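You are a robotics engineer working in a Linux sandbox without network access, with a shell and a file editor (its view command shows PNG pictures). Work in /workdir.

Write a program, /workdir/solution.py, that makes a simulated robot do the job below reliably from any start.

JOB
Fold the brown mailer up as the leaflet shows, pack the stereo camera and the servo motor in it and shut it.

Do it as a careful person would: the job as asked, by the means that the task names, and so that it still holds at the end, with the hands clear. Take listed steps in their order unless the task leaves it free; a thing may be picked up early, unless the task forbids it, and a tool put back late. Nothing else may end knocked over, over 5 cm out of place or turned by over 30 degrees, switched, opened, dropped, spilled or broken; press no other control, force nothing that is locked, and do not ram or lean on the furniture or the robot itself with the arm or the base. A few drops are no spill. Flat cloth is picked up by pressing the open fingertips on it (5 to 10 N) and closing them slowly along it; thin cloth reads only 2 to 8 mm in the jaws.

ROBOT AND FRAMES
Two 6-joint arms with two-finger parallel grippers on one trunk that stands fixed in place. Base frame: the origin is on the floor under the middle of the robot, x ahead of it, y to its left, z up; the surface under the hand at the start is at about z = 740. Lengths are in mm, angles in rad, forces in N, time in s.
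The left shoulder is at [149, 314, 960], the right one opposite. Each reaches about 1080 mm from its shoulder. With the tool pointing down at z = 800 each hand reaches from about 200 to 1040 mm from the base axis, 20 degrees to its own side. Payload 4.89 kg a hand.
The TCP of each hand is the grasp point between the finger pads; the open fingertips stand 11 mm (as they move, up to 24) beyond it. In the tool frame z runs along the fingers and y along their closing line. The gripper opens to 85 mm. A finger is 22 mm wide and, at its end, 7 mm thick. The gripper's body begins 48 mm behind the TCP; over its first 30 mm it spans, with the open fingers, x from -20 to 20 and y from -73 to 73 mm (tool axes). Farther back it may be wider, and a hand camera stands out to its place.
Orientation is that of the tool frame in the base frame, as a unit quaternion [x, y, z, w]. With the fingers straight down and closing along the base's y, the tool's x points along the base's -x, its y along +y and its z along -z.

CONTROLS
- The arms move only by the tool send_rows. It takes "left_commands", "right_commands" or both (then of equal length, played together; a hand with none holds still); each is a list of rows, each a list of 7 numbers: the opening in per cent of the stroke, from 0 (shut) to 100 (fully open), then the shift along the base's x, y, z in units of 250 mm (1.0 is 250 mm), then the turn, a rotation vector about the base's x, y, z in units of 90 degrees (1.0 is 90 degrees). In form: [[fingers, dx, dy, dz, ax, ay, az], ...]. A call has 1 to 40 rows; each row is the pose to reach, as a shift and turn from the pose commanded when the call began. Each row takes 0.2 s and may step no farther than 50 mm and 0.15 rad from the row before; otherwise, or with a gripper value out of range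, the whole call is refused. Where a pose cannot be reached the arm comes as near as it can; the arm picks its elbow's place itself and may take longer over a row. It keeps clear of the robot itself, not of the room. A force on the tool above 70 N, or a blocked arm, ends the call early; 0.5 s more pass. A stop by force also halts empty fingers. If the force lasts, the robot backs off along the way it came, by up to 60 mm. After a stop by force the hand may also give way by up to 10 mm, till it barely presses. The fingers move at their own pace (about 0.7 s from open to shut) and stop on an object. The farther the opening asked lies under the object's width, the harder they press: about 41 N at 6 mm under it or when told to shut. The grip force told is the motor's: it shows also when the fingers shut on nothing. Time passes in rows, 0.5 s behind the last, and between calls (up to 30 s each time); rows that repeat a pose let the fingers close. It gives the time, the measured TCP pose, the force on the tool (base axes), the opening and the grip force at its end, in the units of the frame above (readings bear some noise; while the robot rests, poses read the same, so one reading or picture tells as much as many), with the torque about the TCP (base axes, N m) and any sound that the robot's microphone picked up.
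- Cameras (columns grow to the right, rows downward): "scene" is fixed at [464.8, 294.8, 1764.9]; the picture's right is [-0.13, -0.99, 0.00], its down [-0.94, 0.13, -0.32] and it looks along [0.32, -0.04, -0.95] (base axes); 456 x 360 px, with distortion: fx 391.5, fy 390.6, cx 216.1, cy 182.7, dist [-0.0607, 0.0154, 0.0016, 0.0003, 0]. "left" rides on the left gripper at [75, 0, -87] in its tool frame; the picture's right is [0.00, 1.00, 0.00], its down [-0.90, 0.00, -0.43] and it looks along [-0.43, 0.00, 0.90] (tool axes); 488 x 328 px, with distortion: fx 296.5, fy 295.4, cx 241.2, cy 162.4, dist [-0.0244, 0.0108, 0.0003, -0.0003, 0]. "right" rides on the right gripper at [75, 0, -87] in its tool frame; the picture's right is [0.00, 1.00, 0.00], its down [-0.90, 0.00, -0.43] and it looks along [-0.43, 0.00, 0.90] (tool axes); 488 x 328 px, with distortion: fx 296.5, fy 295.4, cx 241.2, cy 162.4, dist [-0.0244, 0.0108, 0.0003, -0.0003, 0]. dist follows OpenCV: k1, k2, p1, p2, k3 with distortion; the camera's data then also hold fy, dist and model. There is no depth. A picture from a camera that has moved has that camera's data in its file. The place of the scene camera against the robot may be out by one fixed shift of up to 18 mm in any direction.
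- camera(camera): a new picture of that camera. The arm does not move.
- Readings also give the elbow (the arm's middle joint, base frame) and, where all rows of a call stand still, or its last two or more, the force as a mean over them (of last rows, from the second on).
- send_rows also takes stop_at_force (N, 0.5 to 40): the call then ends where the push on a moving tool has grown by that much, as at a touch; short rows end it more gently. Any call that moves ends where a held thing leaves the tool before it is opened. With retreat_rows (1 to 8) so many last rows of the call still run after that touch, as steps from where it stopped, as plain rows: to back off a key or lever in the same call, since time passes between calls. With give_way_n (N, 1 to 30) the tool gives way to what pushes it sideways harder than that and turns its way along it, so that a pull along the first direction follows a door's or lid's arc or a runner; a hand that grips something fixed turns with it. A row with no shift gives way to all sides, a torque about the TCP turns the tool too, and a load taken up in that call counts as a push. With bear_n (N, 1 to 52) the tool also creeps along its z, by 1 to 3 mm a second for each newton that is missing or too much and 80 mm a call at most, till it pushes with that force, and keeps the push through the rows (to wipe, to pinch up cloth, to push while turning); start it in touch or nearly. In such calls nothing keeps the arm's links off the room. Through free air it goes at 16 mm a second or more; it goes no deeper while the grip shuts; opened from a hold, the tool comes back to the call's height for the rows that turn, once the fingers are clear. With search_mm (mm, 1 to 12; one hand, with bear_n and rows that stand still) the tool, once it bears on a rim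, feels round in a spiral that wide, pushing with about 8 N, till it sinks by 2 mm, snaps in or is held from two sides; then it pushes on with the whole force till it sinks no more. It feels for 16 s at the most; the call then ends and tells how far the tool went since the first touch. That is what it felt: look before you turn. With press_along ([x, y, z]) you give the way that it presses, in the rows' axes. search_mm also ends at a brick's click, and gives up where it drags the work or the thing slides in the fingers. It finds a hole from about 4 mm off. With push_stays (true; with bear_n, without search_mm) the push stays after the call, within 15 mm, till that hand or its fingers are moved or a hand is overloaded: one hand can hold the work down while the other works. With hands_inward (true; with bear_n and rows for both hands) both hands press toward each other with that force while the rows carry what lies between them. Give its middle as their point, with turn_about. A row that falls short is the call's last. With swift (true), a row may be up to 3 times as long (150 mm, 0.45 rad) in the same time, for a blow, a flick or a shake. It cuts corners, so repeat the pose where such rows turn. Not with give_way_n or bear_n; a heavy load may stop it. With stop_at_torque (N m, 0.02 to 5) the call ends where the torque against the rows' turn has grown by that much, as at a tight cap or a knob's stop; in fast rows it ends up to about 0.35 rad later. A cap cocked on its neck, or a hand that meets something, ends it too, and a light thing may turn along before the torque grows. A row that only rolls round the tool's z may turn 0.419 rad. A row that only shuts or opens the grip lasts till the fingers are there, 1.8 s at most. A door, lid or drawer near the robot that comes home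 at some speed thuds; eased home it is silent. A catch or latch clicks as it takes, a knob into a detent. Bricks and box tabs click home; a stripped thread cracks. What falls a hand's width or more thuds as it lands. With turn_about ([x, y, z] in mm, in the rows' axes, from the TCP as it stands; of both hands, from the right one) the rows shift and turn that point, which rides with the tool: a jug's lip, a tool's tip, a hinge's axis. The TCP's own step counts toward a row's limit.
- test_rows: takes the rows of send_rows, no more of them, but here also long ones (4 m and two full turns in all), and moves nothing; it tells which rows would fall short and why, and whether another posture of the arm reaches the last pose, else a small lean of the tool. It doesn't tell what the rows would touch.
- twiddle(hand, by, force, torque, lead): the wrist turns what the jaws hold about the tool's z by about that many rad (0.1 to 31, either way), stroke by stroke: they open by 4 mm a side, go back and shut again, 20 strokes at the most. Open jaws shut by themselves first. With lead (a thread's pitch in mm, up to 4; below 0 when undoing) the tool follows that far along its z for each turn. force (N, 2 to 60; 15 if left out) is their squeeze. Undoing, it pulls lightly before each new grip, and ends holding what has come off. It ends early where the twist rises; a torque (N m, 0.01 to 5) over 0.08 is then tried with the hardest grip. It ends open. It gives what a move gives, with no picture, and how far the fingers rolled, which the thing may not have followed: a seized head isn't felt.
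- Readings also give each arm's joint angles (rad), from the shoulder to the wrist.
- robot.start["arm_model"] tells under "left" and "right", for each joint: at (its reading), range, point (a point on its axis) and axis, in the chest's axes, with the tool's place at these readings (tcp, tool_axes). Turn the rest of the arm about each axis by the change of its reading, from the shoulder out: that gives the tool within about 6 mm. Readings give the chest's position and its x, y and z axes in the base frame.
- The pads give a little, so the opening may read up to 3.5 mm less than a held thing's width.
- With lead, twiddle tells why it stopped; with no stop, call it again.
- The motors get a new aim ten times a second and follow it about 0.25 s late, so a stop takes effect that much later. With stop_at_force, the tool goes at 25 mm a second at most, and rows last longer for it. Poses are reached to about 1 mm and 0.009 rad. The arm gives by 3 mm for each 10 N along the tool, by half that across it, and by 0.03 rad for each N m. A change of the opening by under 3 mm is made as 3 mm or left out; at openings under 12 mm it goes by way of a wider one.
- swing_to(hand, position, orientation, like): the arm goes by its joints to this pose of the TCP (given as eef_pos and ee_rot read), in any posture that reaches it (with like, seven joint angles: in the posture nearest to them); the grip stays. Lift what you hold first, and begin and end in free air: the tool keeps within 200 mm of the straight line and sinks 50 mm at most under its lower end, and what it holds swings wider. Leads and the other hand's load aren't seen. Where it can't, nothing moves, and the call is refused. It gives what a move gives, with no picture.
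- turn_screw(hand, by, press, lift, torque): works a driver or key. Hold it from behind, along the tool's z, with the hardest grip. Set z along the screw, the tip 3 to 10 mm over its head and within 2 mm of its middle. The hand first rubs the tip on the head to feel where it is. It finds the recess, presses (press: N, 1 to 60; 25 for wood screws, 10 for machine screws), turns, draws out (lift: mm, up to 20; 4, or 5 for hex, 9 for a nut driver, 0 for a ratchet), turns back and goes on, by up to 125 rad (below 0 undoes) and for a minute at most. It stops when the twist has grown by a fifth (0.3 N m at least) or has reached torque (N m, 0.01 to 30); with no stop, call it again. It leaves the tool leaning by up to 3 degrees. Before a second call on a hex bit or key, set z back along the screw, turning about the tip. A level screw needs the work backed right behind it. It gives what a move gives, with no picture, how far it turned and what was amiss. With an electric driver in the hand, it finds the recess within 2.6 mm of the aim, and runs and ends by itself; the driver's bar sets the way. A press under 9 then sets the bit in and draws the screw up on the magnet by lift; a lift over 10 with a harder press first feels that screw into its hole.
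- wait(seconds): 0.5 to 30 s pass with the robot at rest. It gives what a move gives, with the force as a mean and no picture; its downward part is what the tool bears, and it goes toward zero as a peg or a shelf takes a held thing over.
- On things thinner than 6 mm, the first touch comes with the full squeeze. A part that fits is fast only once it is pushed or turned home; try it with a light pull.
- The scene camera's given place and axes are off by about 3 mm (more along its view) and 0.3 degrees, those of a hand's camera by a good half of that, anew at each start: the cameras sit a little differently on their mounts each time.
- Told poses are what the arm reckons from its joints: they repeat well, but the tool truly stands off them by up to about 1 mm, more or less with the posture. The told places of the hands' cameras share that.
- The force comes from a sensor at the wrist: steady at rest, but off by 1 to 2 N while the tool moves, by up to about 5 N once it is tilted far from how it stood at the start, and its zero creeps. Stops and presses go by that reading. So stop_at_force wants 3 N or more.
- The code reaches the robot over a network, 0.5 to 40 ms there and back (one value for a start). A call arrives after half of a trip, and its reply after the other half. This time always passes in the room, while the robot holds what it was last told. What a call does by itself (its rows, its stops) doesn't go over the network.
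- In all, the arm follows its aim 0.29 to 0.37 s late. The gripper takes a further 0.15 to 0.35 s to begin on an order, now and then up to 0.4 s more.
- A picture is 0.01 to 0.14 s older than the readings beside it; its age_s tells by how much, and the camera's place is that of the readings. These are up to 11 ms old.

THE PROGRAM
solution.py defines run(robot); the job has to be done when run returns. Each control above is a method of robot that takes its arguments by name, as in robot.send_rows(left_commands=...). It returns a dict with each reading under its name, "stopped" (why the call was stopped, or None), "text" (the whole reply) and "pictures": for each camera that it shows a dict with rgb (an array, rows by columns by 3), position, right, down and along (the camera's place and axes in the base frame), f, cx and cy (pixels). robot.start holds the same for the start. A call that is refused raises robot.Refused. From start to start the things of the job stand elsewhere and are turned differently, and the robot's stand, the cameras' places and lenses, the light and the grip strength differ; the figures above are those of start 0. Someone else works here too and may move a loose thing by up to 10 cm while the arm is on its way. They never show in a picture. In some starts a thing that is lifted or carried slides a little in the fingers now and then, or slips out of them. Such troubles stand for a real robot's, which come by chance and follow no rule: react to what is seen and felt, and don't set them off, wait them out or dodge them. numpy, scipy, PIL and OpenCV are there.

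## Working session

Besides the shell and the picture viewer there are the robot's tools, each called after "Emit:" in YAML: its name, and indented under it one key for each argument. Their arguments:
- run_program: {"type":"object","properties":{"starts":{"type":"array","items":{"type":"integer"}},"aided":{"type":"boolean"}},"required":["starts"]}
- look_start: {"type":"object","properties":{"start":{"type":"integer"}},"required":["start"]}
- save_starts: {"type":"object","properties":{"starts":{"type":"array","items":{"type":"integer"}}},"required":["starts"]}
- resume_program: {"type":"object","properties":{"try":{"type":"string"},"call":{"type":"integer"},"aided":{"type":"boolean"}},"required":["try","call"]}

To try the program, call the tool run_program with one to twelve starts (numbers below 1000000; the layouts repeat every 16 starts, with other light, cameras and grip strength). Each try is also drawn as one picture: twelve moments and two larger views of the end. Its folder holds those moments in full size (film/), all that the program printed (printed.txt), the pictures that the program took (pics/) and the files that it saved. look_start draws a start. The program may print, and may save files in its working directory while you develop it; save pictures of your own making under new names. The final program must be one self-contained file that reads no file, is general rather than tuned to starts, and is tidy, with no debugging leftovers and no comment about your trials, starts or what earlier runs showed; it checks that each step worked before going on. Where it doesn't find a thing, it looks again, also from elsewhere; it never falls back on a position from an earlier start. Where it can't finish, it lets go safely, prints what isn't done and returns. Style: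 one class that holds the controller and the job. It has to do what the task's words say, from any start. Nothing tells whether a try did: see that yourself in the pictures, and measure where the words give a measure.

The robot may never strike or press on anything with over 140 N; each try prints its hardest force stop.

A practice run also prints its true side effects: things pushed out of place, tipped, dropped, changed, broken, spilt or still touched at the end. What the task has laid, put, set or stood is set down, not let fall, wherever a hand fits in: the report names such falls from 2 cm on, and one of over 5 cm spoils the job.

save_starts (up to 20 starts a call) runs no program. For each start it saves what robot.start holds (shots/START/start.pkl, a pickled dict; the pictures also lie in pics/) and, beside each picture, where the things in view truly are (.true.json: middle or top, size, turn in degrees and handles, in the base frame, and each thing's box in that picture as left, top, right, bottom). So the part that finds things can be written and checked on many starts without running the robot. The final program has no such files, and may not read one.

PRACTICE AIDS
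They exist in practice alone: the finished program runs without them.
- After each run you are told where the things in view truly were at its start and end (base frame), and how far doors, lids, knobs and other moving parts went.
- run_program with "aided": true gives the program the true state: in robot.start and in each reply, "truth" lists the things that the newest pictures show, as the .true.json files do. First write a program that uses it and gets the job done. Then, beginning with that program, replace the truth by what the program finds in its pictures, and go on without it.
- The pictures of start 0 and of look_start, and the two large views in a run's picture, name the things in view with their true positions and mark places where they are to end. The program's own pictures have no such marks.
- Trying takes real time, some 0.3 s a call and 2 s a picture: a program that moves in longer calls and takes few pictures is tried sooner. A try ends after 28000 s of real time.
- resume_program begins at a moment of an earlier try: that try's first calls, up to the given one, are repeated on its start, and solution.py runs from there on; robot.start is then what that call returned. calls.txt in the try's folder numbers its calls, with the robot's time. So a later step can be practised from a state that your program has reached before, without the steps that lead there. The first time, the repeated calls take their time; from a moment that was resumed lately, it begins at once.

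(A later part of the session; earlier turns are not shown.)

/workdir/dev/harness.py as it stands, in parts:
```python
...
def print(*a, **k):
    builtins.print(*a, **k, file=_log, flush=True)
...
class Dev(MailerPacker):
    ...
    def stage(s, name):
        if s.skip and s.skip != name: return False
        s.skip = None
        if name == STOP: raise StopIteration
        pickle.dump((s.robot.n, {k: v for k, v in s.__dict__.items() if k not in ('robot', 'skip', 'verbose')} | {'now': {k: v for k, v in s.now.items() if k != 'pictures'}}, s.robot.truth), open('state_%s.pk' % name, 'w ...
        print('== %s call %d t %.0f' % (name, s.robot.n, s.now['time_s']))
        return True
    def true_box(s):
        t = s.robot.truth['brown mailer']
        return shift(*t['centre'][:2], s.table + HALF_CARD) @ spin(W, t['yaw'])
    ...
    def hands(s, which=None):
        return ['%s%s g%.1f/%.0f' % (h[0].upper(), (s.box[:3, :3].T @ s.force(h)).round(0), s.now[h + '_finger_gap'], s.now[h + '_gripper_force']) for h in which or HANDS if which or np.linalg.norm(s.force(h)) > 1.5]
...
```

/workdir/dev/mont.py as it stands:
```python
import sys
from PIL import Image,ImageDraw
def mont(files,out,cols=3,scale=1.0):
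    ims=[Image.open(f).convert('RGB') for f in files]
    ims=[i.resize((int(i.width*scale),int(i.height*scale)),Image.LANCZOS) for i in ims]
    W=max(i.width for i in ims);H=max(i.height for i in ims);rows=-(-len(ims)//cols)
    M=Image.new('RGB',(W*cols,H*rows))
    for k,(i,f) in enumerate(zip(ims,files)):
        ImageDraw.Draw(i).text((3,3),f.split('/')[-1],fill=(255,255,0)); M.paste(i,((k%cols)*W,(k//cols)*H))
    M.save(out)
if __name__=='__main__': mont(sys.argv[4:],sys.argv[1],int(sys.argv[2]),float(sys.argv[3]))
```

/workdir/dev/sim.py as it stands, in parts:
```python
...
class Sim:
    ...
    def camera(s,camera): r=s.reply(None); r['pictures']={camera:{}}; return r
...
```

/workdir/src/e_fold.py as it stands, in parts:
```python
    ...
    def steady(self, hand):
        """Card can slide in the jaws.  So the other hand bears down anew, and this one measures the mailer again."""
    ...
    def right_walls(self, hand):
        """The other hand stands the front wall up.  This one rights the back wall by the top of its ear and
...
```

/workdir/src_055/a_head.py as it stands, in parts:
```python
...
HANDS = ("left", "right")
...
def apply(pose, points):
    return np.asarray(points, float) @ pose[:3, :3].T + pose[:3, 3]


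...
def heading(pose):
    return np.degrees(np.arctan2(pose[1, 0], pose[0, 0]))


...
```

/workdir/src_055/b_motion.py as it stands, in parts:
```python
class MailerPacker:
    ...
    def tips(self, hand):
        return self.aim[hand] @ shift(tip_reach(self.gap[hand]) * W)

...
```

```bash
cd /workdir && cat src/d_bring.py src/f_pack.py
```

```text
    # ------------------------------------------------------------------ bringing the blank near

    def work_spot(self):
        """A place in front of the robot where the blank lies squarely on the table, with room for both hands."""
        fingers = [(s * u, v, 0) for s in (-1, 1) for u, v in ((228, 0), (150, 77), (42, -132))]

        def cost(spot):
            rim = apply(spot, RIM)
            return (np.maximum(0, 12 - self.room("edge", apply(spot, fingers))).sum()
                    + 2 * max(0, 40 - self.room("edge", apply(spot, SERVO_PLACE)))
                    + max(0, -self.room("edge", rim).min()) / 2 + 2 * max(0, 40 - self.room("things", rim).min())
                    + np.linalg.norm(spot[:2, 3] - (420, 0)) / 15)

        return min((placed(x, y, self.table + HALF_CARD, -90) for x in range(400, 640, 5) for y in range(-80, 101, 5)), key=cost)

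    def plan_slide(self, goal, turn):
        """The poses by which the blank slides to `goal` while it turns by `turn`, and what speaks against them."""
        start, parts = self.box, np.linspace(0, 1, 31)
        bulges = np.stack([np.sin(k * np.pi * parts) / k for k in (1, 2, 3)], 1)
        first, last = np.r_[start[:2, 3], heading(start)], np.r_[goal[:2, 3], heading(start) + turn]
        straight = first + parts[:, None] * (last - first)
        items = [apply(pose, ITEM_OUTLINES[name] * (0.7, 0, 0))[:2, :2] for name, pose in self.items.items()]

        def clearance(points):
            room = self.room("things", points)
            for name, ends in zip(self.items, items):
                room = np.minimum(room, np.linalg.norm(points[..., None, :] - ends, axis=-1).min(-1) - ITEM_OUTLINES[name][0, 1])
            return room

        def costs(weights):
            paths = straight + bulges @ weights
            turned = np.exp(1j * np.radians(paths[..., 2:])) * np.r_[RIM[:, 0] + 1j * RIM[:, 1], 45j] + paths[..., :1] + 1j * paths[..., 1:2]
            points = np.stack([turned.real, turned.imag], -1)
            edge = self.room("edge", points)
            return ((np.maximum(0, 28 - clearance(points).min(-1)) ** 2).sum(1) / 40 + np.maximum(0, 80 - edge[..., -1]).sum(1)
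                    + np.maximum(0, -edge).mean(-1).sum(1) / 4 + np.linalg.norm(np.diff(paths, axis=1) * (1, 1, 3), axis=-1).sum(1) / 15)

        random, mean, spread = np.random.default_rng(0), np.zeros((3, 3)), np.tile([70.0, 70, 25], (3, 1))
        for _ in range(9):
            trials = mean + spread * random.standard_normal((60, 3, 3))
            best = trials[np.argsort(costs(trials))[:10]]
            mean, spread = best.mean(0), 0.3 * spread + 0.7 * best.std(0)
        return [placed(x, y, start[2, 3], yaw) for x, y, yaw in straight + bulges @ mean], costs(mean[None])[0]

    def choose_handle(self, hand, failed):
        """The flap by which the blank is slid, the camera's sides for starting and for holding it, and the way,
        which ends early where the wrist has to take a new grip.  `failed` lists the flaps tried in vain."""
        turn = wrapped(heading(self.spot) - heading(self.box))
        slides = [self.plan_slide(self.spot, angle) for angle in (turn, turn - 360 * np.sign(turn)) if abs(angle) < 250]
        choices = []
        for name in ("left inner", "right inner", "left wing", "right wing"):
            crease, out, length = flap(name)

            def holding(fold, reach, side):
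                up = cos(fold) * out + sin(fold) * W
                return frame(crease + reach * up, -up, side * V)

            def starting(side):
                flat = frame(crease + 28 * out - 10 * W, -W, side * V)
                arc = self.hazards(hand, [self.box @ spin(np.cross(out, W), fold, crease) @ flat for fold in range(0, 56, 11)])
                return sum(hazard for hazard, _ in arc) / 3 if len(arc) == 6 else np.inf

            fingers = apply(self.box, [crease + (length + ahead) * out for ahead in (10, 35)])
            cost = 3 * np.maximum(0, 25 - self.room("things", fingers)).sum() + 25 * failed.count(name) ** 2
            for pose in self.items.values():
                cost += 3 * np.maximum(0, 62 - np.linalg.norm((fingers - pose[:3, 3])[:, :2], axis=1)).sum()
            starts = {side: 0 for side in (-1, 1)}
            if self.folds[name] < STARTED:
                cost += 30 + 50 * ("wing" in name) + 10 * max(0, 12 - self.room("edge", apply(self.box, crease - 5 * out)))
                starts = {side: starting(side) for side in starts}
            for side in (-1, 1):
                start, start_side = min((hazard + 10 * (other != side), other) for other, hazard in starts.items())
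                scoop = [self.box @ holding(fold, reach, side) for fold, reach in ((43, length + 45), (43, length - 25), (59, length - 11))]
                for way, slide in slides if np.isfinite(start) else ():
                    along = self.hazards(hand, scoop + [pose @ holding(75, length - 11, side) for pose in way[::2]])
                    for count in range(len(scoop) + 5, len(along) + 1):
                        end = 2 * (count - len(scoop)) - 1
                        total = cost + start + slide + sum(hazard for hazard, _ in along[:count]) / 2 + 4 * abs(along[count - 1][1])
                        choices.append((total + (end < len(way)) * (194 - 4 * end), name, start_side * V, side * V, way[:end]))
        if not choices:
            raise RuntimeError("no flap of the blank is within reach")
        return min(choices, key=lambda choice: choice[0])

    def slide_blank(self, hand, name, grasp, way):
        """The flap's spring sends the blank a little away from the hand as it lets go; the way allows for that."""
        self.bend(hand, name, grasp, {name: 75})
        handle, kick = np.linalg.inv(self.box) @ self.panel(name) @ grasp, 8 * flap(name)[1]
        self.move({hand: [(pose @ shift(part * kick) @ handle, 0) for pose, part in zip(way, np.linspace(0, 1, len(way)))]},
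                  step=16, turn=3.5, carrying=True)
        reached = self.tips(hand) @ np.linalg.inv(handle)
        self.box = placed(*reached[:2, 3], self.table + HALF_CARD, heading(reached))
        if self.hazard(hand, self.panel(name, {name: 58}) @ grasp) < 10:
            self.bend(hand, name, grasp, {name: 58})
        self.grip(hand, 30)
        self.move({hand: [(shift(70 * W) @ self.tips(hand), 30)]})
        self.box, self.folds[name] = self.box @ shift(-kick), 36

    def bring_blank(self):
        """Takes the blank by a flap and slides it to the work spot."""
        hand, failed = "left", []
        for attempt in range(9):
            off = np.linalg.inv(self.spot) @ self.box
            if np.linalg.norm(off[:2, 3]) < 12 + 3 * attempt and abs(heading(off)) < 6:
                return
            _, name, start_side, side, way = self.choose_handle(hand, failed)
            grasp = self.scoop(hand, name, side) if self.folds[name] >= STARTED or self.tip_up(hand, name, start_side) else None
            if grasp is None:
                failed.append(name)
            else:
                self.slide_blank(hand, name, grasp, way)
            self.find_mailer(hand)
            self.folds[name] = self.seen.get(name, 0.0) if self.folds[name] else 0.0
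        raise RuntimeError("the blank doesn't come along")
    # ------------------------------------------------------------------ the items

    def seek(self, hand, name):
        """Looks for an item that isn't where it was: with the scene camera, then from above all round."""
        self.park(hand)
        pose = self.find_item(self.picture("scene"), name)
        last = self.items.get(name, self.spot)[:2, 3]
        for x, y in (np.clip(last, (330, -150), (850, 450)), (430, 0), (800, 100), (850, 400)):
            if pose is None:
                pose = self.find_item(self.look_down(hand, (x, y), 180), name)
        if pose is None:
            raise RuntimeError(f"the {name} isn't to be found")
        self.items[name] = pose

    def item_grasp(self, hand, name):
        """The fingertips' pose and opening for taking an item.  Where it is far away the hand leans, and the jaws
        may come at a slant, for they turn the item as they shut."""
        pose, best = self.items[name], (np.inf,)
        middle = apply(pose, (-5, -2, 0) if name == SERVO else (0, 0, 0))
        for cost, lean, twist in sorted((lean + 1.2 * abs(twist), lean, twist) for lean in (0, 14, 22, 30, 37, 44, 51)
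                                        for twist in (0, -14, 14, -28, 28, -42, 42)):
            for end, camera in ((0, 1), (180, 1), (0, -1), (180, -1))[:4 if 0 < lean < 40 else 2] if cost < best[0] else ():
                ahead = level(heading(pose) + end + twist)
                grasp = frame(middle + sin(lean) * (7 * ahead + 11 * W) + 3.5 * W, sin(lean) * ahead - cos(lean) * W, camera * ahead)
                hazard = self.hazard(hand, grasp)
                if np.isfinite(hazard):
                    hazard += self.hazard(hand, grasp @ shift(-100 * W)) + 2 * abs(self.joints_for(hand, grasp @ shift(-18 * W))[5])
                    best = min(best, (cost + hazard, end, camera, grasp, OPEN if twist else 66), key=lambda choice: choice[0])
        if np.isinf(best[0]):
            raise RuntimeError(f"the {name} is out of reach")
        return best[3:]

    def holds_item(self, hand):
        return self.now[hand + "_finger_gap"] > self.gap[hand] + 3

    def pick(self, hand, name):
        """Takes an item and lifts it just clear of the table.  Gives the pose in which it was taken."""
        for _ in range(6):
            if name not in self.items:
                self.seek(hand, name)
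            expected, (grasp, gap) = self.items[name], self.item_grasp(hand, name)
            self.fly(hand, grasp @ shift(-100 * W), gap)
            pose = self.find_item(self.picture(hand), name, expected[:3, 3])
            if pose is None:
                self.seek(hand, name)
                continue
            if name == CAMERA and abs(wrapped(heading(pose) - heading(expected))) > 90:
                pose = pose @ spin(W, 180)
            self.items[name], change = pose, np.linalg.inv(expected) @ pose
            if np.linalg.norm(change[:2, 3]) > 15 or abs(heading(change)) > 15:
                continue
            grasp = pose @ np.linalg.inv(expected) @ grasp
            self.move({hand: [(grasp @ shift(-65 * W), gap)]})
            if not self.move({hand: [(grasp, gap)]}, step=5, stop_at_force=14):
                self.move({hand: [(grasp, part) for part in np.arange(gap, 12, -6)] + [(grasp, 12)] * 4})
                self.move({hand: [(shift(12 * W) @ grasp, 12)]}, step=6)
                if self.holds_item(hand):
                    return grasp
            self.let_go(hand, gap, 60)
        raise RuntimeError(f"the {name} can't be picked up")

    def carry(self, hand, way):
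        return not self.move({hand: way}, step=16, turn=6, carrying=True) and self.holds_item(hand)

    def set_down(self, hand, pose, ease=10):
        """Lowers what the hand holds until it stands and eases the jaws.  False if it stands too high for that."""
        self.move({hand: [(shift(-2 * W) @ pose, self.gap[hand])]}, step=5, stop_at_force=5)
        if self.tips(hand)[2, 3] > pose[2, 3] + 25:
            return False
        self.grip(hand, self.now[hand + "_finger_gap"] + ease)
        return True

    def shift_item(self, hand, name, grasp, place, azimuth=None):
        """Carries an item low over the table and sets it down at `place`, with the hand turned to `azimuth`."""
        turn = 0 if azimuth is None else azimuth - heading(grasp)
        goal = shift(*place[:2], 0) @ spin(W, turn) @ shift(*-grasp[:2, 3], 0) @ grasp
        arrived = self.carry(hand, self.route(hand, shift(12 * W) @ goal, self.gap[hand])) and self.set_down(hand, goal)
        here = self.tips(hand)
        self.items[name] = placed(*here[:2, 3], self.table, heading(here))
        self.let_go(hand, 66, 70)
        return arrived

    def clear_work_spot(self):
        """The servo waits between the work spot and the robot, out of the blank's way."""
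        self.spot = self.work_spot()
        place = apply(self.spot, SERVO_PLACE)
        for _ in range(4):
            if self.shift_item("left", SERVO, self.pick("left", SERVO), place, heading(self.spot) + 180):
                return
        raise RuntimeError("the servo keeps slipping")

    def staging_place(self, hand, name):
        """The nearest free place where the hand can take an item upright."""
        shoulder = np.array(self.arms[hand]["point"][0][:2])
        places = np.stack(np.meshgrid(np.arange(400, 950, 10), np.arange(-200, 700, 10)), -1).reshape(-1, 2)
        cost = (np.maximum(0, np.linalg.norm(places - shoulder, axis=1) - 820) + np.maximum(0, 310 - np.linalg.norm(places - self.box[:2, 3], axis=1))
                + np.maximum(0, 85 - self.room("edge", places)) + np.maximum(0, 130 - self.room("things", places)))
        return places[np.argmin(4 * cost + np.linalg.norm(places - self.items[name][:2, 3], axis=1))]

    def overhang(self, hand, shot):
        """How far the middle of the stereo camera is off the fingertips' toward the hand's camera."""
        reach = np.arange(15, 90, 0.5)
        warmth, light = hues(self.sample(shot, self.pixels(shot, apply(self.tips(hand), [[(x, y, 2.5) for x in reach] for y in (-8, 0, 8)]))))
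        blue = ((warmth < -0.45) & (light > 0.04)).sum(0) >= 2
        return reach[blue].max() - 45 if blue.any() else np.inf

    def berth(self, name):
        """The item's place in the mailer: the stereo camera lies across its left half, the servo where there is room."""
        if name == CAMERA:
            return -34, 4
        taken = apply(np.linalg.inv(self.box) @ self.items[CAMERA], [(x, 0, 0) for x in range(-35, 36, 10)])[:, :2]
        return max(((u, v) for u in (34, -34) for v in (4, 22, -14)), key=lambda place: min(52, np.linalg.norm(taken - place, axis=1).min()))

    def lay_in(self, hand, name):
        """Carries an item round the lid, over the wall and down into the mailer.  The hand leans inward there,
        which lets the item lie farther out than the fingers' backs would allow."""
        s, (u, v) = SIDE[hand], self.berth(name)

        def over(u, v, w, lean=0):
            return self.box @ frame((u, v, w), (np.sign(u) * sin(lean), sin(6), -1), -V), self.gap[hand]

        here = apply(np.linalg.inv(self.box), self.tips(hand)[:3, 3])
        behind = [(s * 215, corner, 14) for corner in (170, 3) if corner < here[1]]
        entry = (s * 160, 3) if behind or here[1] > -110 else (s * 30, -135)
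        if not self.carry(hand, self.route(hand, *over(*entry, 16), apply(self.box, behind) if behind else ())):
            return False
        if not self.carry(hand, [over(*entry, 72), over(0.8 * u, 3, 72, 10)]):
            return False
        shot = self.picture(hand)
        slid = self.overhang(hand, shot) if name == CAMERA else 0
        if (abs(slid) < 16 and self.sight(shot, 3) and self.carry(hand, [over(u, v + slid, 72, 10)])
                and self.set_down(hand, over(u, v + slid, 5, 10)[0], 7)):
            self.back_off(hand, 85)
            return True
        if self.holds_item(hand) and self.carry(hand, [over(0.8 * u, 3, 75), over(*entry, 75), over(*entry, 16)]):
            self.set_down(hand, over(*entry, 3)[0])
        return False

    def lies_inside(self, name, shot):
        pose = self.find_item(shot, name, self.box[:3, 3])
        if pose is None or np.abs(apply(np.linalg.inv(self.box) @ pose, ITEM_OUTLINES[name])[:, :2] / (84, 57)).max() > 1:
            return False
        self.items[name] = pose
        return True

    def pack(self, hand, name):
        """An item that had to be taken with a leaning hand is first set down nearer and taken again upright."""
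        self.park(OTHER[hand])
        for _ in range(6):
            if self.lies_inside(name, self.find_mailer(hand)):
                return
            grasp = self.pick(hand, name)
            for _ in range(4):
                if grasp[2, 2] > -cos(5):
                    self.shift_item(hand, name, grasp, self.staging_place(hand, name))
                    grasp = self.pick(hand, name)
            laid = self.lay_in(hand, name)
            self.items[name] = placed(*self.tips(hand)[:2, 3], self.table, heading(self.tips(hand)))
            if not laid:
                self.let_go(hand, 46, 70)
        raise RuntimeError(f"the {name} won't go in")
```

```bash
cd /workdir && cat src/g_shut.py src/h_job.py; cat dev/s7.py; cat dev/s8.py; cat dev/harness.py; cat dev/build.py
```

```text
    # ------------------------------------------------------------------ shutting

    def press_side(self, hand):
        """Holds the mailer down by the outer edge of a side wall's top, clear of the lid."""
        s = SIDE[hand]
        pose = frame((s * (89.5 + 5.5 * cos(20)), -20, 60.5 - 5.5 * sin(20)), (-s * sin(20), 0, -cos(20)), s * U)
        for _ in range(3):
            self.travel(hand, shift(40 * W) @ self.box @ pose, 0, self.detour(hand, -40))
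            if self.sight(self.picture(hand), 2) or self.pushing:
                break
            self.find_mailer(hand)
        self.move({hand: [(shift(4 * W) @ self.box @ pose, 0)]}, step=15)
        self.move({hand: [(shift(-5 * W) @ self.box @ pose, 0)] * 2}, step=3)
        self.push_down(hand, 27)

    def fold_wing(self, hand):
        """Bends the wing forward from above, then squeezes it flat against the lid so that it stays square."""
        s, wing = SIDE[hand], hand + " wing"
        grasp = frame((s * 107, 182, 0), (-s * sin(15), -cos(15), 0), s * U)
        for self.folds[wing] in (self.folds[wing], 30, 55):
            self.pinch(hand, self.panel(wing) @ grasp, 0, via=self.detour(hand), standoff=55)
            self.bend(hand, wing, grasp, {wing: 112}, hold=3)
            self.bend(hand, wing, grasp, {wing: 58})
            if self.release_card(hand, 20, 55):
                break
        else:
            raise RuntimeError(f"the {wing} won't fold")

        def clamp(u, gap, behind=2.0):
            return self.panel("lid") @ frame((s * u, 177, gap / 2 - HALF_CARD - behind), (-s * sin(60), -cos(60), 0), V), gap

        self.travel(hand, *clamp(135, 40, 7))
        for _ in range(3):
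            self.move({hand: [clamp(100, 40, 7), clamp(70, 38, 4), clamp(50, 35)]}, step=6)
            self.move({hand: [clamp(48, gap, 0) for gap in (30, 26, 22, 18, 14)] + [clamp(48, 10, 0)] * 12})
            self.move({hand: [clamp(48, gap) for gap in (18, 26, 34)] + [clamp(70, 38, 4), clamp(135, 40, 7)]}, step=12)
            self.folds[wing] = 84
            self.sight(self.picture(hand), 2)
            if self.seen.get(wing, 90) > 80:
                self.folds[wing] = 93
                return
        raise RuntimeError(f"the {wing} doesn't stay folded")

    def fold_tuck_flap(self, hand):
        grasp = frame((25 * SIDE[hand], 248, 0), -V, SIDE[hand] * U)
        for self.folds["tuck"] in (self.folds["tuck"], 20, 40):
            self.pinch(hand, self.panel("tuck") @ grasp, 0, standoff=45, via=[apply(self.box, (140 * SIDE[hand], 54, 235))])
            self.bend(hand, "tuck", grasp, {"tuck": 40, "lid": -22}, {"tuck": 88, "lid": -25}, hold=6)
            self.bend(hand, "tuck", grasp, {"tuck": 47, "lid": -5})
            if self.release_card(hand, 20, 45):
                return
        raise RuntimeError("the tuck flap won't fold")

    def on_card(self, name, v, lid, tuck=90):
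        """A point on the outside of the lid or the tuck flap, in the mailer's frame."""
        return apply(np.linalg.inv(self.box) @ self.panel(name, {"lid": lid, "tuck": tuck}), (0, v, -HALF_CARD))

    def fingertips(self, hand, back, front):
        """The hand with the inner edges of its fingertips at these two points."""
        return self.box @ frame((back + front) / 2 - 15 * SIDE[hand] * U, np.cross(U, front - back), SIDE[hand] * U), np.linalg.norm(front - back)

    def shut_lid(self, hand):
        """The front finger folds the tuck flap into the jaws; both fingers carry it down behind the front wall;
        then the front finger lets go and the back one takes the lid the rest of the way."""
        def folding(tuck, gap):
            front = self.on_card("tuck", 259, 0, tuck)
            return self.fingertips(hand, front + gap * np.array([0, cos(30), -sin(30)]), front)

        def carrying(lid, tuck, deep):
            return self.fingertips(hand, self.on_card("lid", 217.5 - deep, lid), self.on_card("tuck", 217.5 + deep, lid, tuck))

        def finishing(lid, lean, gap):
            back = self.on_card("lid", 192, lid)
            return self.fingertips(hand, back, back + gap * np.array([0, -cos(lean), -sin(lean)]))

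        pose, gap = folding(25, 60)
        self.travel(hand, shift(30 * W) @ pose, gap, [self.tips(hand)[:3, 3] + 25 * W])
        self.move({hand: [(pose, gap)]}, step=12)
        self.move({hand: [folding(tuck, min(60, 60 - 0.45 * (tuck - 90))) for tuck in range(30, 121, 5)] + [carrying(0, 120, 41.5)] * 3})
        self.move({hand: [carrying(lid, 120, 41.5 - lid * 0.27) for lid in range(3, 52, 3)]})
        self.move({hand: [carrying(lid, tuck, 27) for lid, tuck in ((55, 120), (58, 119), (61, 117), (64, 114), (67, 110), (70, 106), (72, 103))]}, step=4)
        self.move({hand: [finishing(73, 25, 48), finishing(76, 12, 55), finishing(80, 0, 55), finishing(90, -8, 55)]}, step=4)
        self.folds.update(lid=90, tuck=90)

    def press_lid(self, hand):
        top = self.box @ frame(self.on_card("lid", 207, 90), -W, SIDE[hand] * U)
        self.move({hand: [(shift(18 * W) @ self.tips(hand), self.gap[hand])] + [(shift(18 * W) @ top, 0)] * 4})
        self.move({hand: [(shift(-5 * W) @ top, 0)] * 15}, step=4)
        self.move({hand: [(shift(60 * W) @ top, 0)]}, step=10)

    # ------------------------------------------------------------------ the job

    def fold_end_walls(self):
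        for _ in range(4):
            self.bring_blank()
            self.park("left")
            if self.calibrate("right", 3) and self.pin_base():
                return self.raise_front_wall()
            self.park("right")
            self.find_mailer("left")
        raise RuntimeError("the blank doesn't stay in its place")

    def fold_back(self):
        self.hold_front("right")
        self.raise_back_wall("left")

    def fold_left_ears(self):
        self.steady("left")
        self.fold_ear("left", "back")
        self.fold_ear("left", "front")

    def fold_right_ears(self):
        self.hold_front("left")
        self.fold_ear("right", "front")
        self.fold_ear("right", "back")

    def raise_sides(self):
        self.steady("right")
        self.raise_side("right")
        self.hold_front("right")
        self.raise_side("left")

    def lock_right(self):
        self.steady("left")
        self.right_walls("left")
        self.roll_side("right")
        self.seat_tabs("right")

    def lock_left(self):
        self.back_off("left", 80)
        self.roll_side("left")
        self.seat_tabs("left")
        for hand in HANDS:
            self.let_go(hand, 24, 90)

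    def pack_camera(self):
        self.pack("left", CAMERA)

    def pack_servo(self):
        self.pack("right", SERVO)

    def fold_wings(self):
        self.park("right")
        self.press_side("left")
        self.fold_wing("right")
        self.press_side("right")
        self.back_off("left", 70)
        self.fold_wing("left")

    def shut(self):
        self.fold_tuck_flap("left")
        self.shut_lid("left")
        self.press_lid("left")
        self.back_off("right", 80)
        self.park("right")
        self.folds["lid"] = 87
        shot = self.look_down("left", apply(self.box, 15 * V), heading(self.box) + 125, 260)
        if not self.sight(shot, 2) or self.seen.get("lid", 90) < 80:
            raise RuntimeError("the lid doesn't stay shut")

    def steps(self):
        return (self.survey, self.clear_work_spot, self.bring_blank, self.fold_end_walls, self.fold_back, self.fold_left_ears,
                self.fold_right_ears, self.raise_sides, self.lock_right, self.lock_left, self.pack_camera, self.pack_servo, self.fold_wings, self.shut)

    def stand_back(self):
        """Sets down what a hand may still carry, lets go and takes both hands away."""
        for hand in HANDS:
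            if self.now[hand + "_finger_gap"] > 14 and self.holds_item(hand):
                self.move({hand: [(shift((self.table - self.tips(hand)[2, 3]) * W) @ self.tips(hand), self.gap[hand])]}, step=5, stop_at_force=5)
            if self.tips(hand)[2, 3] < self.table + 230:
                self.let_go(hand, min(OPEN, self.now[hand + "_finger_gap"] + 16), 70)
        self.park(*HANDS)

    def work(self):
        steps = self.steps()
        for done, step in enumerate(steps):
            try:
                step()
            except (RuntimeError, self.robot.Refused) as trouble:
                print(f"Stopped, because {trouble}.  Not done:", ", ".join(rest.__name__.replace("_", " ") for rest in steps[done:]))
                break
        else:
            print("The mailer is folded, packed and shut.")
        self.stand_back()


def run(robot):
    MailerPacker(robot).work()
FILM = {}
VERBOSE = ()
LOOKS = ()
def script(b):
    plain, plain_move = b.travel, b.move
    def travel(hand, *a, **k):
        plain(hand, *a, **k)
        if traceback.extract_stack()[-2].name not in ('fly', 'tip_up'):
            b.picture(hand); b.told(traceback.extract_stack()[-2].name)
    def move(ways, *a, **k):
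        r = plain_move(ways, *a, **k)
        b.robot.camera(camera=b.filming); b.told('%d %s' % (b.robot.n, ' '.join(str(apply(np.linalg.inv(b.box), b.tips(h)[:3, 3])) + ' g%.1f' % b.now[h + '_finger_gap'] for h in ways)))
        return r
    for step in b.steps():
        if b.stage(step.__name__):
            b.verbose = step.__name__ in VERBOSE
            if step.__name__ in LOOKS: b.travel = travel
            b.filming = FILM.get(step.__name__)
            if b.filming: b.move = move
            try: step()
            finally:
                b.__dict__.pop('travel', None); b.__dict__.pop('move', None)
def note(b, hand, tag=''):
    t = {}
    for cam in (hand, OTHER[hand], 'scene'):
        b.robot.camera(camera=cam); t.update(b.robot.seen)
    g = lambda n: t.get('brown mailer ' + n, {}).get('now', np.nan)
    o, p, i = g(hand + ' outer wall'), g(hand + ' wall top'), g(hand + ' inner wall')
    D = np.linalg.inv(b.box) @ b.true_box()
    print('%s %d o%.0f t%.0f i%.0f f%.1f b%.1f' % (tag, b.robot.n, o, p, i, g('front wall'), g('back wall')), 'd', D[:2, 3], '%.0f' % heading(D), *b.hands(HANDS))
def script(b):
    plain = b.move
    def traced(ways, *a, **k):
        r = plain(ways, *a, **k); who = traceback.extract_stack()[-2].name
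        if who in ('roll_side', 'seat_tabs', 'push_down'): note(b, side, who[:4])
        return r
    for side in ('right', 'left'):
        if b.stage('lock_' + side):
            b.move = traced
            try: getattr(b, 'lock_' + side)()
            finally: del b.move


# ======================================================================= dev harness
import sys, builtins, pickle, base64, traceback, time as _time
np.set_printoptions(precision=1, suppress=True, linewidth=200)
_log = open('log.txt', 'w')
def print(*a, **k):
    builtins.print(*a, **k, file=_log, flush=True)
SHORT = {n: ''.join(w[0] for w in n.split()) for n in CREASES}
TRUE = {'front wall': 'front', 'back wall': 'back', 'lid': 'lid', 'tuck flap': 'tuck'}
for _s in HANDS:
    for _a, _b in (('front ear', 'front ear'), ('back ear', 'back ear'), ('outer wall', 'outer'), ('wall top', 'top'), ('inner wall', 'inner'), ('lid wing', 'wing')):
        TRUE[f'{_s} {_a}'] = f'{_s} {_b}'
DEFAULTS = {'clicks': 0, 'pushing': set(), 'unloaded': {h: np.zeros(3) for h in HANDS}}
class Counted:
    def __init__(s, robot, n):
        s._r, s.n, s.start, s.Refused, s.truth = robot, n, dict(robot.start), robot.Refused, {}
        s.note(robot.start)
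    def note(s, rep):
        t = rep.get('truth')
        if t:
            s.seen = {x['name']: x for x in (t.get('things', t) if isinstance(t, dict) else t)}
            s.truth.update(s.seen)
    def __getattr__(s, name):
        f = getattr(s._r, name)
        def call(**k):
            rep = f(**k); s.n += 1; s.note(rep)
            more = [l for l in rep.get('text', '').split('\n') if l and not l.startswith(('left_', 'right_', 'chest', 'time_s', 'left joints', 'right joints'))]
            if name == 'wait': print('   wait', s.n)
            if name != 'camera' and more and not (len(more) == 1 and 'mean' in more[0]): print('   [%d]' % s.n, ' | '.join(more)[:260])
            return rep
        return call
class Dev(MailerPacker):
    verbose = False
    def stage(s, name):
        if s.skip and s.skip != name: return False
        s.skip = None
        if name == STOP: raise StopIteration
        pickle.dump((s.robot.n, {k: v for k, v in s.__dict__.items() if k not in ('robot', 'skip', 'verbose')} | {'now': {k: v for k, v in s.now.items() if k != 'pictures'}}, s.robot.truth), open('state_%s.pk' % name, 'wb'))
        print('== %s call %d t %.0f' % (name, s.robot.n, s.now['time_s']))
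        return True
    def true_box(s):
        t = s.robot.truth['brown mailer']
        return shift(*t['centre'][:2], s.table + HALF_CARD) @ spin(W, t['yaw'])
    def true_folds(s):
        return {TRUE[n[13:]]: t['now'] for n, t in s.robot.seen.items() if n[13:] in TRUE}
    def tell(s, tag='', cam='scene'):
        s.robot.camera(camera=cam); s.told(tag)
    def told(s, tag=''):
        if 'brown mailer' not in s.robot.truth: return
        D = np.linalg.inv(s.box) @ s.true_box(); t = s.robot.truth['brown mailer']
        print('  T', tag, ' '.join('%s%d' % (SHORT[k], a) for k, a in sorted(s.true_folds().items()) if abs(a) > 2), '| d', D[:2, 3], '%.0f' % np.degrees(np.arctan2(D[1, 0], D[0, 0])),
              'z%.0f tilt%s' % (t['centre'][2], t.get('tilt')), '' if 'brown mailer' in s.robot.seen else 'UNSEEN', *s.hands())
    def hands(s, which=None):
        return ['%s%s g%.1f/%.0f' % (h[0].upper(), (s.box[:3, :3].T @ s.force(h)).round(0), s.now[h + '_finger_gap'], s.now[h + '_gripper_force']) for h in which or HANDS if which or np.linalg.norm(s.force(h)) > 1.5]
    def move(s, ways, *a, **k):
        r = super().move(ways, *a, **k)
        if s.verbose:
            print('   m%d' % s.robot.n, *[apply(np.linalg.inv(s.box), s.tips(h)[:3, 3]) for h in ways], *s.hands(ways), *[x for x in s.hands() if x[0].lower() not in [h[0] for h in ways]])
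        return r
    def picture(s, camera):
        shot = super().picture(camera)
        if getattr(s.robot, 'truth', None) is not None:
            pickle.dump({'box': s.box, 'folds': dict(s.folds), 'mounts': dict(s.mounts), 'casts': s.casts, 'truth': getattr(s.robot, 'seen', {}), 'camera': camera,
                         'shot': {k: (v.astype(np.float16) if k == 'rgb' else v) for k, v in shot.items()}, 'who': [f.name for f in traceback.extract_stack()[-5:-1]]}, open('look_%03d.pk' % s.robot.n, 'wb'))
        return shot
    def fit_mailer(s, shots, play=4.0, calibrate=()):
        old = s.box; r = super().fit_mailer(shots, play, calibrate); D = np.linalg.inv(old) @ s.box; e = ''
        if 'brown mailer' in getattr(s.robot, 'seen', {}):
            E = np.linalg.inv(s.true_box()) @ s.box; tf = s.true_folds()
            e = 'err %s ' % np.r_[E[:2, 3], heading(E)] + ' '.join('%s%d/%d' % (SHORT[k], a, tf[k]) for k, a in s.seen.items() if k in tf and abs(a - tf[k]) > 4)
        if 'brown mailer' in getattr(s.robot, 'seen', {}): e += ' |' + ' '.join('%s%d' % (SHORT[k], a) for k, a in sorted(tf.items()) if abs(a - s.folds[k]) > 9)
        print('  fit%d %s %s %.2f/%d moved %s' % (s.robot.n, traceback.extract_stack()[-3].name, shots[0]['camera'][0], *r, np.r_[D[:2, 3], heading(D)]), e, *[s.mounts[c] for c in calibrate])
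        return r
    def find_item(s, shot, name, near=None):
        p = super().find_item(shot, name, near); t = getattr(s.robot, 'seen', {}).get(name)
        print('  item%d' % s.robot.n, name[:5], shot['camera'][0], None if p is None else np.r_[p[:2, 3], heading(p)] - (0 if t is None else np.r_[t['centre'][:2], t['yaw']]), '' if t is None else t['centre'])
        return p
    def choose_handle(s, *a):
        r = super().choose_handle(*a); print('  handle %.0f' % r[0], r[1], r[2][1], r[3][1], len(r[4]), 'spot', s.spot[:2, 3]); return r
    def peek(s, hand, eye, at, down=-W, via=()):
        """aim a hand camera (box frame)"""
        eye, at = apply(s.box, eye), apply(s.box, at)
        along = unit(at - eye); dn = s.box[:3, :3] @ np.array(down, float); dn = unit(dn - along * (dn @ along))
        R = np.column_stack([np.cross(dn, along), dn, along]) @ np.array([[0, 1, 0], [-.903, 0, -.43], [-.43, 0, .903]])
        P = shift(eye - R @ [75, 0, -87]); P[:3, :3] = Rotation.from_matrix(R).as_matrix()
        s.travel(hand, P @ shift(tip_reach(s.gap[hand]) * W), s.gap[hand], via)
def run(robot):
    n, state, truth = pickle.loads(base64.b64decode(STATE)) if STATE else (0, None, {})
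    r = Counted(robot, n)
    if state:
        r.truth = {**truth, **r.truth}; r.seen = r.truth
        b = Dev.__new__(Dev); b.__dict__.update(DEFAULTS); b.__dict__.update(state); b.robot = r
    else:
        b = Dev(r)
    b.skip = RESUME
    try:
        script(b)
        b.skip = None; b.stage('end')
    except StopIteration:
        b.skip = None; globals()['STOP'] = None; b.stage(_STOP)
    except Exception:
        tb = traceback.extract_tb(sys.exc_info()[2]); print('FAILED', repr(sys.exc_info()[1]), 'call', r.n, '/'.join('%s:%d' % (f.name, f.lineno) for f in tb[2:]))
        r.camera(camera='left'); r.camera(camera='right'); b.told('fail')
#!/usr/bin/env python3
"""build.py                      -> final solution.py
   build.py script.py [run stage] [-stop]  -> dev solution.py"""
import sys, glob, pickle, base64
src = ''.join(open(f).read() for f in sorted(glob.glob('/workdir/src/*.py'))).rstrip() + '\n'
args = [a for a in sys.argv[1:] if not a.startswith('-')]; stop = [a[1:] for a in sys.argv[1:] if a.startswith('-')]
if args:
    src += open('/workdir/dev/harness.py').read() + open(args[0]).read()
    state, resume = '', None
    if len(args) > 1:
        d = glob.glob('/workdir/runs/%03d_start%s' % (int(args[1].split('_')[0]), (args[1].split('_') + ['*'])[1]))[0]; resume = args[3] if len(args) > 3 else args[2]
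        raw = open('%s/state_%s.pk' % (d, args[2]), 'rb').read(); state = base64.b64encode(raw).decode()
        print('resume try', d.split('/')[-1], 'call', pickle.loads(raw)[0])
    src += '\nSTATE = %r\nRESUME = %r\nSTOP = _STOP = %r\n' % (state, resume, stop[0] if stop else None)
compile(src, 'solution.py', 'exec')
open('/workdir/solution.py', 'w').write(src)
```

```bash
cd /workdir && cat runs/064_start21/log.txt | tail -40 | cut -c1-230; ls runs/064_start21; ls runs/064_start21/pics | tail -12
```

```text
== survey call 0 t 0
  fit4 script s 0.84/196 moved [2.6 1.3 1.1] err [ 8.4 -2.1  0.1]  |
  fit8 survey l 0.89/342 moved [-7.8  4.8 -0.1] err [ 0.6  2.6 -0. ]  | [-0.6  0.1 -0.2  0.  -0.1 -0. ]
  fit8 script s 0.84/200 moved [-0.  -0.   0.1] err [0.6 2.6 0.1]  | [-5.2  7.4  5.2 -0.   0.   0. ]
  item8 stere l None [1058.0, 537.0, 750.0]
  item8 stere s [  2.7   0.8 180. ] [1058.0, 537.0, 750.0]
  item8 servo l [ 2.3 -3.1 -0.7] [604.0, 68.0, 749.0]
  item8 servo s [  1.8  18.8 168. ] [604.0, 68.0, 749.0]
== clear_work_spot call 8 t 18
  item10 servo l [ 1.8 -0.3 -0.7] [604.0, 68.0, 749.0]
  item12 servo l [ 1.6 -0.5 -0.2] [604.0, 68.0, 749.0]
== bring_blank call 21 t 44
  handle 61 left inner -1.0 -1.0 31 spot [550. -30.]
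  fit23 tip_up l 0.63/32 moved [-1.1 -0.6 -0.1] err [-0.5  2.  -0.1]  |
  fit30 started l 0.85/148 moved [-0.9 -0.3  0.1] err [0.6 1.6 0.1]  |li28
  fit40 find_mailer l 1.00/224 moved [ 0.   1.4 -0. ] err [ 2.   2.4 -0. ]  |
== fold_end_walls call 40 t 92
  fit45 fold_end_walls r 0.98/415 moved [-1.4 -2.4  0.1] err [ 0.7 -0.1  0.1]  | [ 0.  -0.   0.1 -0.   0.1  0. ]
  fit47 pin_base r 0.77/64 moved [ 0.6 -0.5  0.1] err [ 1.3 -0.6  0.2]  |
  fit52 start_front_wall l 0.85/45 moved [ 0.1  1.1 -0.3] err [ 1.4  0.5 -0.1]  |
  fit58 started l 0.91/100 moved [-0.1  3.  -0.1] err [ 1.3 -0.5 -0.1]  |
== fold_back call 63 t 151
  fit70 steady r 0.92/146 moved [-0.5 -5.8 -0.7] err [0.7 0.7 0.1]  |
  fit78 tip_up l 0.95/54 moved [-0.9  1.3  0.1] err [-0.2  1.9  0.2]  |
  fit85 started l 0.96/137 moved [ 1.4  0.9 -0.1] err [1.3 1.9 0.2]  |
== fold_left_ears call 92 t 220
  fit96 steady l 0.90/128 moved [-0.2 -0.   0.2] err [1.1 1.9 0.4]  |
== fold_right_ears call 114 t 276
  fit116 steady l 0.90/142 moved [0.9 0.3 0.1] err [1.9 2.2 0.5]  |
== raise_sides call 142 t 349
  fit144 steady r 0.88/135 moved [-1.4 -2.1 -0.3] err [-0.4 -0.9  0.2]  |
  fit146 tip_up r 0.89/62 moved [ 0.7  0.9 -0.1] err [0.2 1.  0.1]  |
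  fit153 started r 0.76/103 moved [-0.7 -1.   0.1] err [ 0.6 -0.   0.3]  |
  fit162 steady r 0.84/137 moved [-0.6  0.4 -0.6] err [-2.1  0.3  0.7]  |
  fit172 started l 0.70/92 moved [0.9 0.8 0.3] err [-0.1  1.2 -0. ]  |
== lock_right call 179 t 434
  fit181 steady l 0.81/138 moved [1.6 0.5 0.3] err [2.5 1.7 0.3]  |
  fit190 roll_side r 0.39/74 moved [-0.8 -1.   2.4] err [ 1.7 -0.4 -0.2] f90/67 b87/92 l-1/-8 |f67 lfe75
FAILED RuntimeError("the tabs of the right side wall aren't in their slots") call 195 lock_right:1326/seat_tabs:1036
  T fail b86 lbe76 lfe70 li29 lo29 rbe89 rfe89 ri114 ro89 rt35 | d [8.4 6.4] 1 z741 tilt0  L[ 1. -3.  4.] g12.9/0 R[-8.  1. 14.] g33.3/18
calls.txt
film
film.png
log.txt
look_002.pk
look_004.pk
look_006.pk
look_008.pk
look_010.pk
look_012.pk
look_023.pk
look_030.pk
look_040.pk
look_043.pk
look_045.pk
look_047.pk
look_052.pk
look_058.pk
look_070.pk
look_078.pk
look_085.pk
look_096.pk
look_116.pk
look_144.pk
look_146.pk
look_153.pk
look_162.pk
look_172.pk
look_181.pk
look_190.pk
pics
printed.txt
solution.py
state_bring_blank.pk
state_clear_work_spot.pk
state_fold_back.pk
state_fold_end_walls.pk
state_fold_left_ears.pk
state_fold_right_ears.pk
state_lock_right.pk
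state_raise_sides.pk
state_survey.pk
196_right.json
196_right.png
207_left.json
207_left.png
217_left.json
217_left.png
227_right.json
227_right.png
234_left.json
234_left.png
235_right.json
235_right.png
```

```bash
cd /workdir && cat > dev/s9.py <<'EOF'
def note(b, tag=''):
    t = {}
    for cam in ('left', 'right'):
        b.robot.camera(camera=cam); t.update(b.robot.seen)
    g = lambda n: t.get('brown mailer ' + n, {}).get('now', np.nan)
    D = np.linalg.inv(b.box) @ b.true_box()
    print('%s %d f%.1f b%.1f lfe%.0f lbe%.0f lo%.0f rfe%.0f rbe%.0f ro%.0f' % (tag, b.robot.n, g('front wall'), g('back wall'), g('left front ear'), g('left back ear'), g('left outer wall'), g('right front ear'), g('right back ear'), g('right outer wall')),
          'd', D[:2, 3], '%.1f' % heading(D), apply(np.linalg.inv(b.true_box()), b.tips('left')[:3, 3]), *b.hands(HANDS))
def script(b):
    plain = b.move
    def traced(ways, *a, **k):
        who = traceback.extract_stack()[-2].name
        if who == 'right_walls' and len(ways.get('left', ())) > 10:
            w = ways['left']
            for part in (w[:1], w[1:6], w[6:11], w[11:14], w[14:16], w[16:]):
                r = plain({'left': part}, *a, **k); note(b, 'part')
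            return r
        r = plain(ways, *a, **k)
        if who in ('bend', 'right_walls', 'push_down', 'grip', 'back_off'): note(b, who[:4])
        return r
    if b.stage('lock_right'):
        b.move = traced
        try:
            b.steady('left'); note(b, 'steady')
            b.right_walls('left')
        finally: del b.move
EOF
python3 dev/build.py dev/s9.py 64_21 lock_right
```

```text
resume try 064_start21 call 179
```

Emit:
resume_program:
  try: "064_start21"
  call: 179
  aided: true

```text
start 21: the program ran to its end; ended at 458 s after 38 calls; force stops 0; side effects: parts mailer left dust is still touched; parts mailer left back ear is still touched; picture: runs/065_start21/film.png
truly, at the start (base frame, mm): brown mailer middle [798.0, 286.0, 741.0], turned -86.0 degrees; stereo camera middle [1058.0, 537.0, 750.0], turned -126.0 degrees; brown mailer inside top [802.0, 286.0, 743.0], turned -86.0 degrees; servo motor middle [604.0, 68.0, 749.0], turned -168.0 degrees; brown mailer right front ear middle [724.0, 172.0, 741.0], turned to -0.0 degrees (shut 90.0, open 0.0); brown mailer left front ear middle [708.0, 388.0, 741.0], turned to -0.0 degrees (shut 90.0, open 0.0); brown mailer right inner wall middle [811.0, 103.0, 741.0], turned to 0.0 degrees (shut 90.0, open 0.0); brown mailer right wall top middle [809.0, 135.0, 741.0], turned to 0.0 degrees (shut 90.0, open 0.0); brown mailer left inner wall middle [785.0, 469.0, 741.0], turned to 0.0 degrees (shut 90.0, open 0.0); brown mailer right outer wall middle [807.0, 168.0, 741.0], turned to -0.0 degrees (shut 90.0, open 0.0)
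truly, at the end (base frame, mm): brown mailer middle [548.0, -29.0, 742.0], turned -88.0 degrees; stereo camera middle [1058.0, 537.0, 750.0], turned -126.0 degrees; brown mailer inside top [552.0, -28.0, 743.0], turned -88.0 degrees; servo motor middle [369.0, -48.0, 749.0], turned 90.0 degrees; brown mailer left back ear middle [574.0, 57.0, 769.0], turned to 90.4 degrees (shut 90.0, open 0.0); brown mailer left outer wall middle [544.0, 82.0, 761.0], turned to 41.2 degrees (shut 90.0, open 0.0); brown mailer left front ear middle [502.0, 61.0, 776.0], turned to 75.3 degrees (shut 90.0, open 0.0); brown mailer left wall top middle [544.0, 107.0, 782.0], turned to -0.9 degrees (shut 90.0, open 0.0); brown mailer left inner wall middle [543.0, 120.0, 812.0], turned to 29.3 degrees (shut 90.0, open 0.0); brown mailer left lid wing middle [603.0, 73.0, 853.0], turned to -2.7 degrees (shut 90.0, open 0.0); brown mailer right front ear middle [508.0, -121.0, 777.0], turned to 73.9 degrees (shut 90.0, open 0.0); brown mailer back wall middle [601.0, -27.0, 772.0], turned to 92.5 degrees (shut 90.0, open 0.0); brown mailer right inner wall middle [553.0, -177.0, 812.0], turned to 27.3 degrees (shut 90.0, open 0.0); brown mailer front wall middle [483.0, -30.0, 769.0], turned to 67.8 degrees (shut 90.0, open 0.0); brown mailer lid middle [605.0, -26.0, 853.0], turned to -8.9 degrees (shut 90.0, open 0.0); brown mailer right wall top middle [553.0, -164.0, 783.0], turned to 0.5 degrees (shut 90.0, open 0.0)
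truly, parts that move: brown mailer right front ear turns from 90 (shut) to 0 (open) degrees: -0 at the start, -0 to 135 on the way, 73.9 at the end; brown mailer left front ear turns from 90 (shut) to 0 (open) degrees: -0 at the start, -0 to 137.3 on the way, 75.3 at the end; brown mailer right inner wall turns from 90 (shut) to 0 (open) degrees: 0 at the start, 0 to 58.2 on the way, 27.3 at the end; brown mailer right wall top turns from 90 (shut) to 0 (open) degrees: 0 at the start, -1.8 to 12.8 on the way, 0.5 at the end; brown mailer left inner wall turns from 90 (shut) to 0 (open) degrees: 0 at the start, 0 to 66.4 on the way, 29.3 at the end; brown mailer right outer wall turns from 90 (shut) to 0 (open) degrees: -0 at the start, -0.1 to 89.5 on the way, 40.2 at the end; brown mailer left outer wall turns from 90 (shut) to 0 (open) degrees: -0 at the start, -0.3 to 89 on the way, 41.2 at the end; brown mailer left back ear turns from 90 (shut) to 0 (open) degrees: 0 at the start, -1.4 to 136.3 on the way, 90.4 at the end
```

```bash
cd /workdir && cat runs/065_start21/log.txt | cut -c1-200; cd runs/065_start21/pics; ls *left.png | tail -14; python3 ../../../dev/mont.py /tmp/m.png 3 1 $(ls *left.png | tail -12 | sed -n '2p;4p;6p;8p;9p;12p')
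```

```text
== lock_right call 179 t 434
  fit181 steady l 0.80/139 moved [1.7 0.7 0.3] err [2.6 1.9 0.3]  |
steady 183 f67.5 b53.2 lfe75 lbe75 lo42 rfe74 rbe74 ro41 d [-2.6 -1.9] -0.3 [-114.1  -33.8  190. ] L[1. 1. 1.] g20.1/0 R[-3.  1.  8.] g3.3/17
bend 186 f87.9 b53.3 lfe83 lbe75 lo41 rfe83 rbe74 ro40 d [-2.6 -2.9] 0.7 [-114.7  -30.8  190. ] L[1. 1. 1.] g20.1/0 R[-0.  1.  5.] g3.6/17
righ 190 f88.1 b53.3 lfe83 lbe75 lo41 rfe83 rbenan ro40 d [-2.6 -2.9] 1.7 [-91.   49.2  66. ] L[-0.  0. -0.] g0.0/17 R[1. 1. 7.] g3.9/17
part 193 f88.1 b53.3 lfe83 lbe75 lo41 rfe83 rbenan ro40 d [-2.6 -2.9] 1.7 [-91.   48.2  59.1] L[-1.  0.  5.] g0.0/11 R[1. 1. 5.] g3.9/17
part 196 f88.1 b63.0 lfe83 lbe77 lo41 rfe83 rbe74 ro40 d [-2.6 -2.9] 1.7 [-88.8  37.7  55.7] L[-1. -1.  8.] g0.0/11 R[0. 2. 4.] g3.9/17
part 199 f88.1 b80.1 lfe83 lbe81 lo41 rfe83 rbe74 ro40 d [-2.6 -2.9] 1.7 [-86.1  19.   50. ] L[-1. -1.  5.] g14.1/0 R[0. 2. 6.] g3.9/17
part 202 f88.1 b86.2 lfe83 lbe84 lo41 rfe83 rbe81 ro40 d [-2.6 -2.9] 1.7 [-84.4  12.4  44.9] L[-1. -1.  6.] g14.1/0 R[0. 2. 5.] g3.9/17
part 205 f88.1 b90.6 lfe83 lbe86 lo41 rfe83 rbe86 ro40 d [-2.6 -2.9] 1.7 [-83.2   8.4  41.1] L[-1. -1.  7.] g14.1/0 R[-0.  2.  5.] g3.9/17
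part 208 f88.1 b90.8 lfe83 lbe90 lo41 rfe83 rbe86 ro40 d [-2.6 -2.9] 1.7 [-80.2   8.3  41.1] L[-1. -2.  6.] g14.1/0 R[0. 1. 5.] g3.9/17
push 211 f88.1 b92.5 lfe83 lbe91 lo41 rfe83 rbe88 ro40 d [-2.6 -2.9] 1.7 [-80.2   8.3  41.1] L[ 0. -2. 10.] g16.8/2 R[-0.  2.  4.] g3.9/17
grip 214 f74.9 b92.5 lfe75 lbe90 lo41 rfe74 rbe88 ro40 d [-2.6 -2.9] 1.7 [-80.2   8.3  41.1] L[-0. -4. 15.] g20.4/5 R[-2.  0.  1.] g26.1/0
back 217 f67.8 b92.5 lfe75 lbe90 lo41 rfe74 rbenan ronan d [-1.6 -0.9] 2.7 [-81.1   7.7  41.1] L[-0. -2. 15.] g20.4/11 R[-2.  1. -1.] g26.1/0
== end call 217 t 458
219_left.png
220_left.png
223_left.png
227_left.png
230_left.png
233_left.png
236_left.png
239_left.png
242_left.png
245_left.png
249_left.png
252_left.png
255_left.png
```

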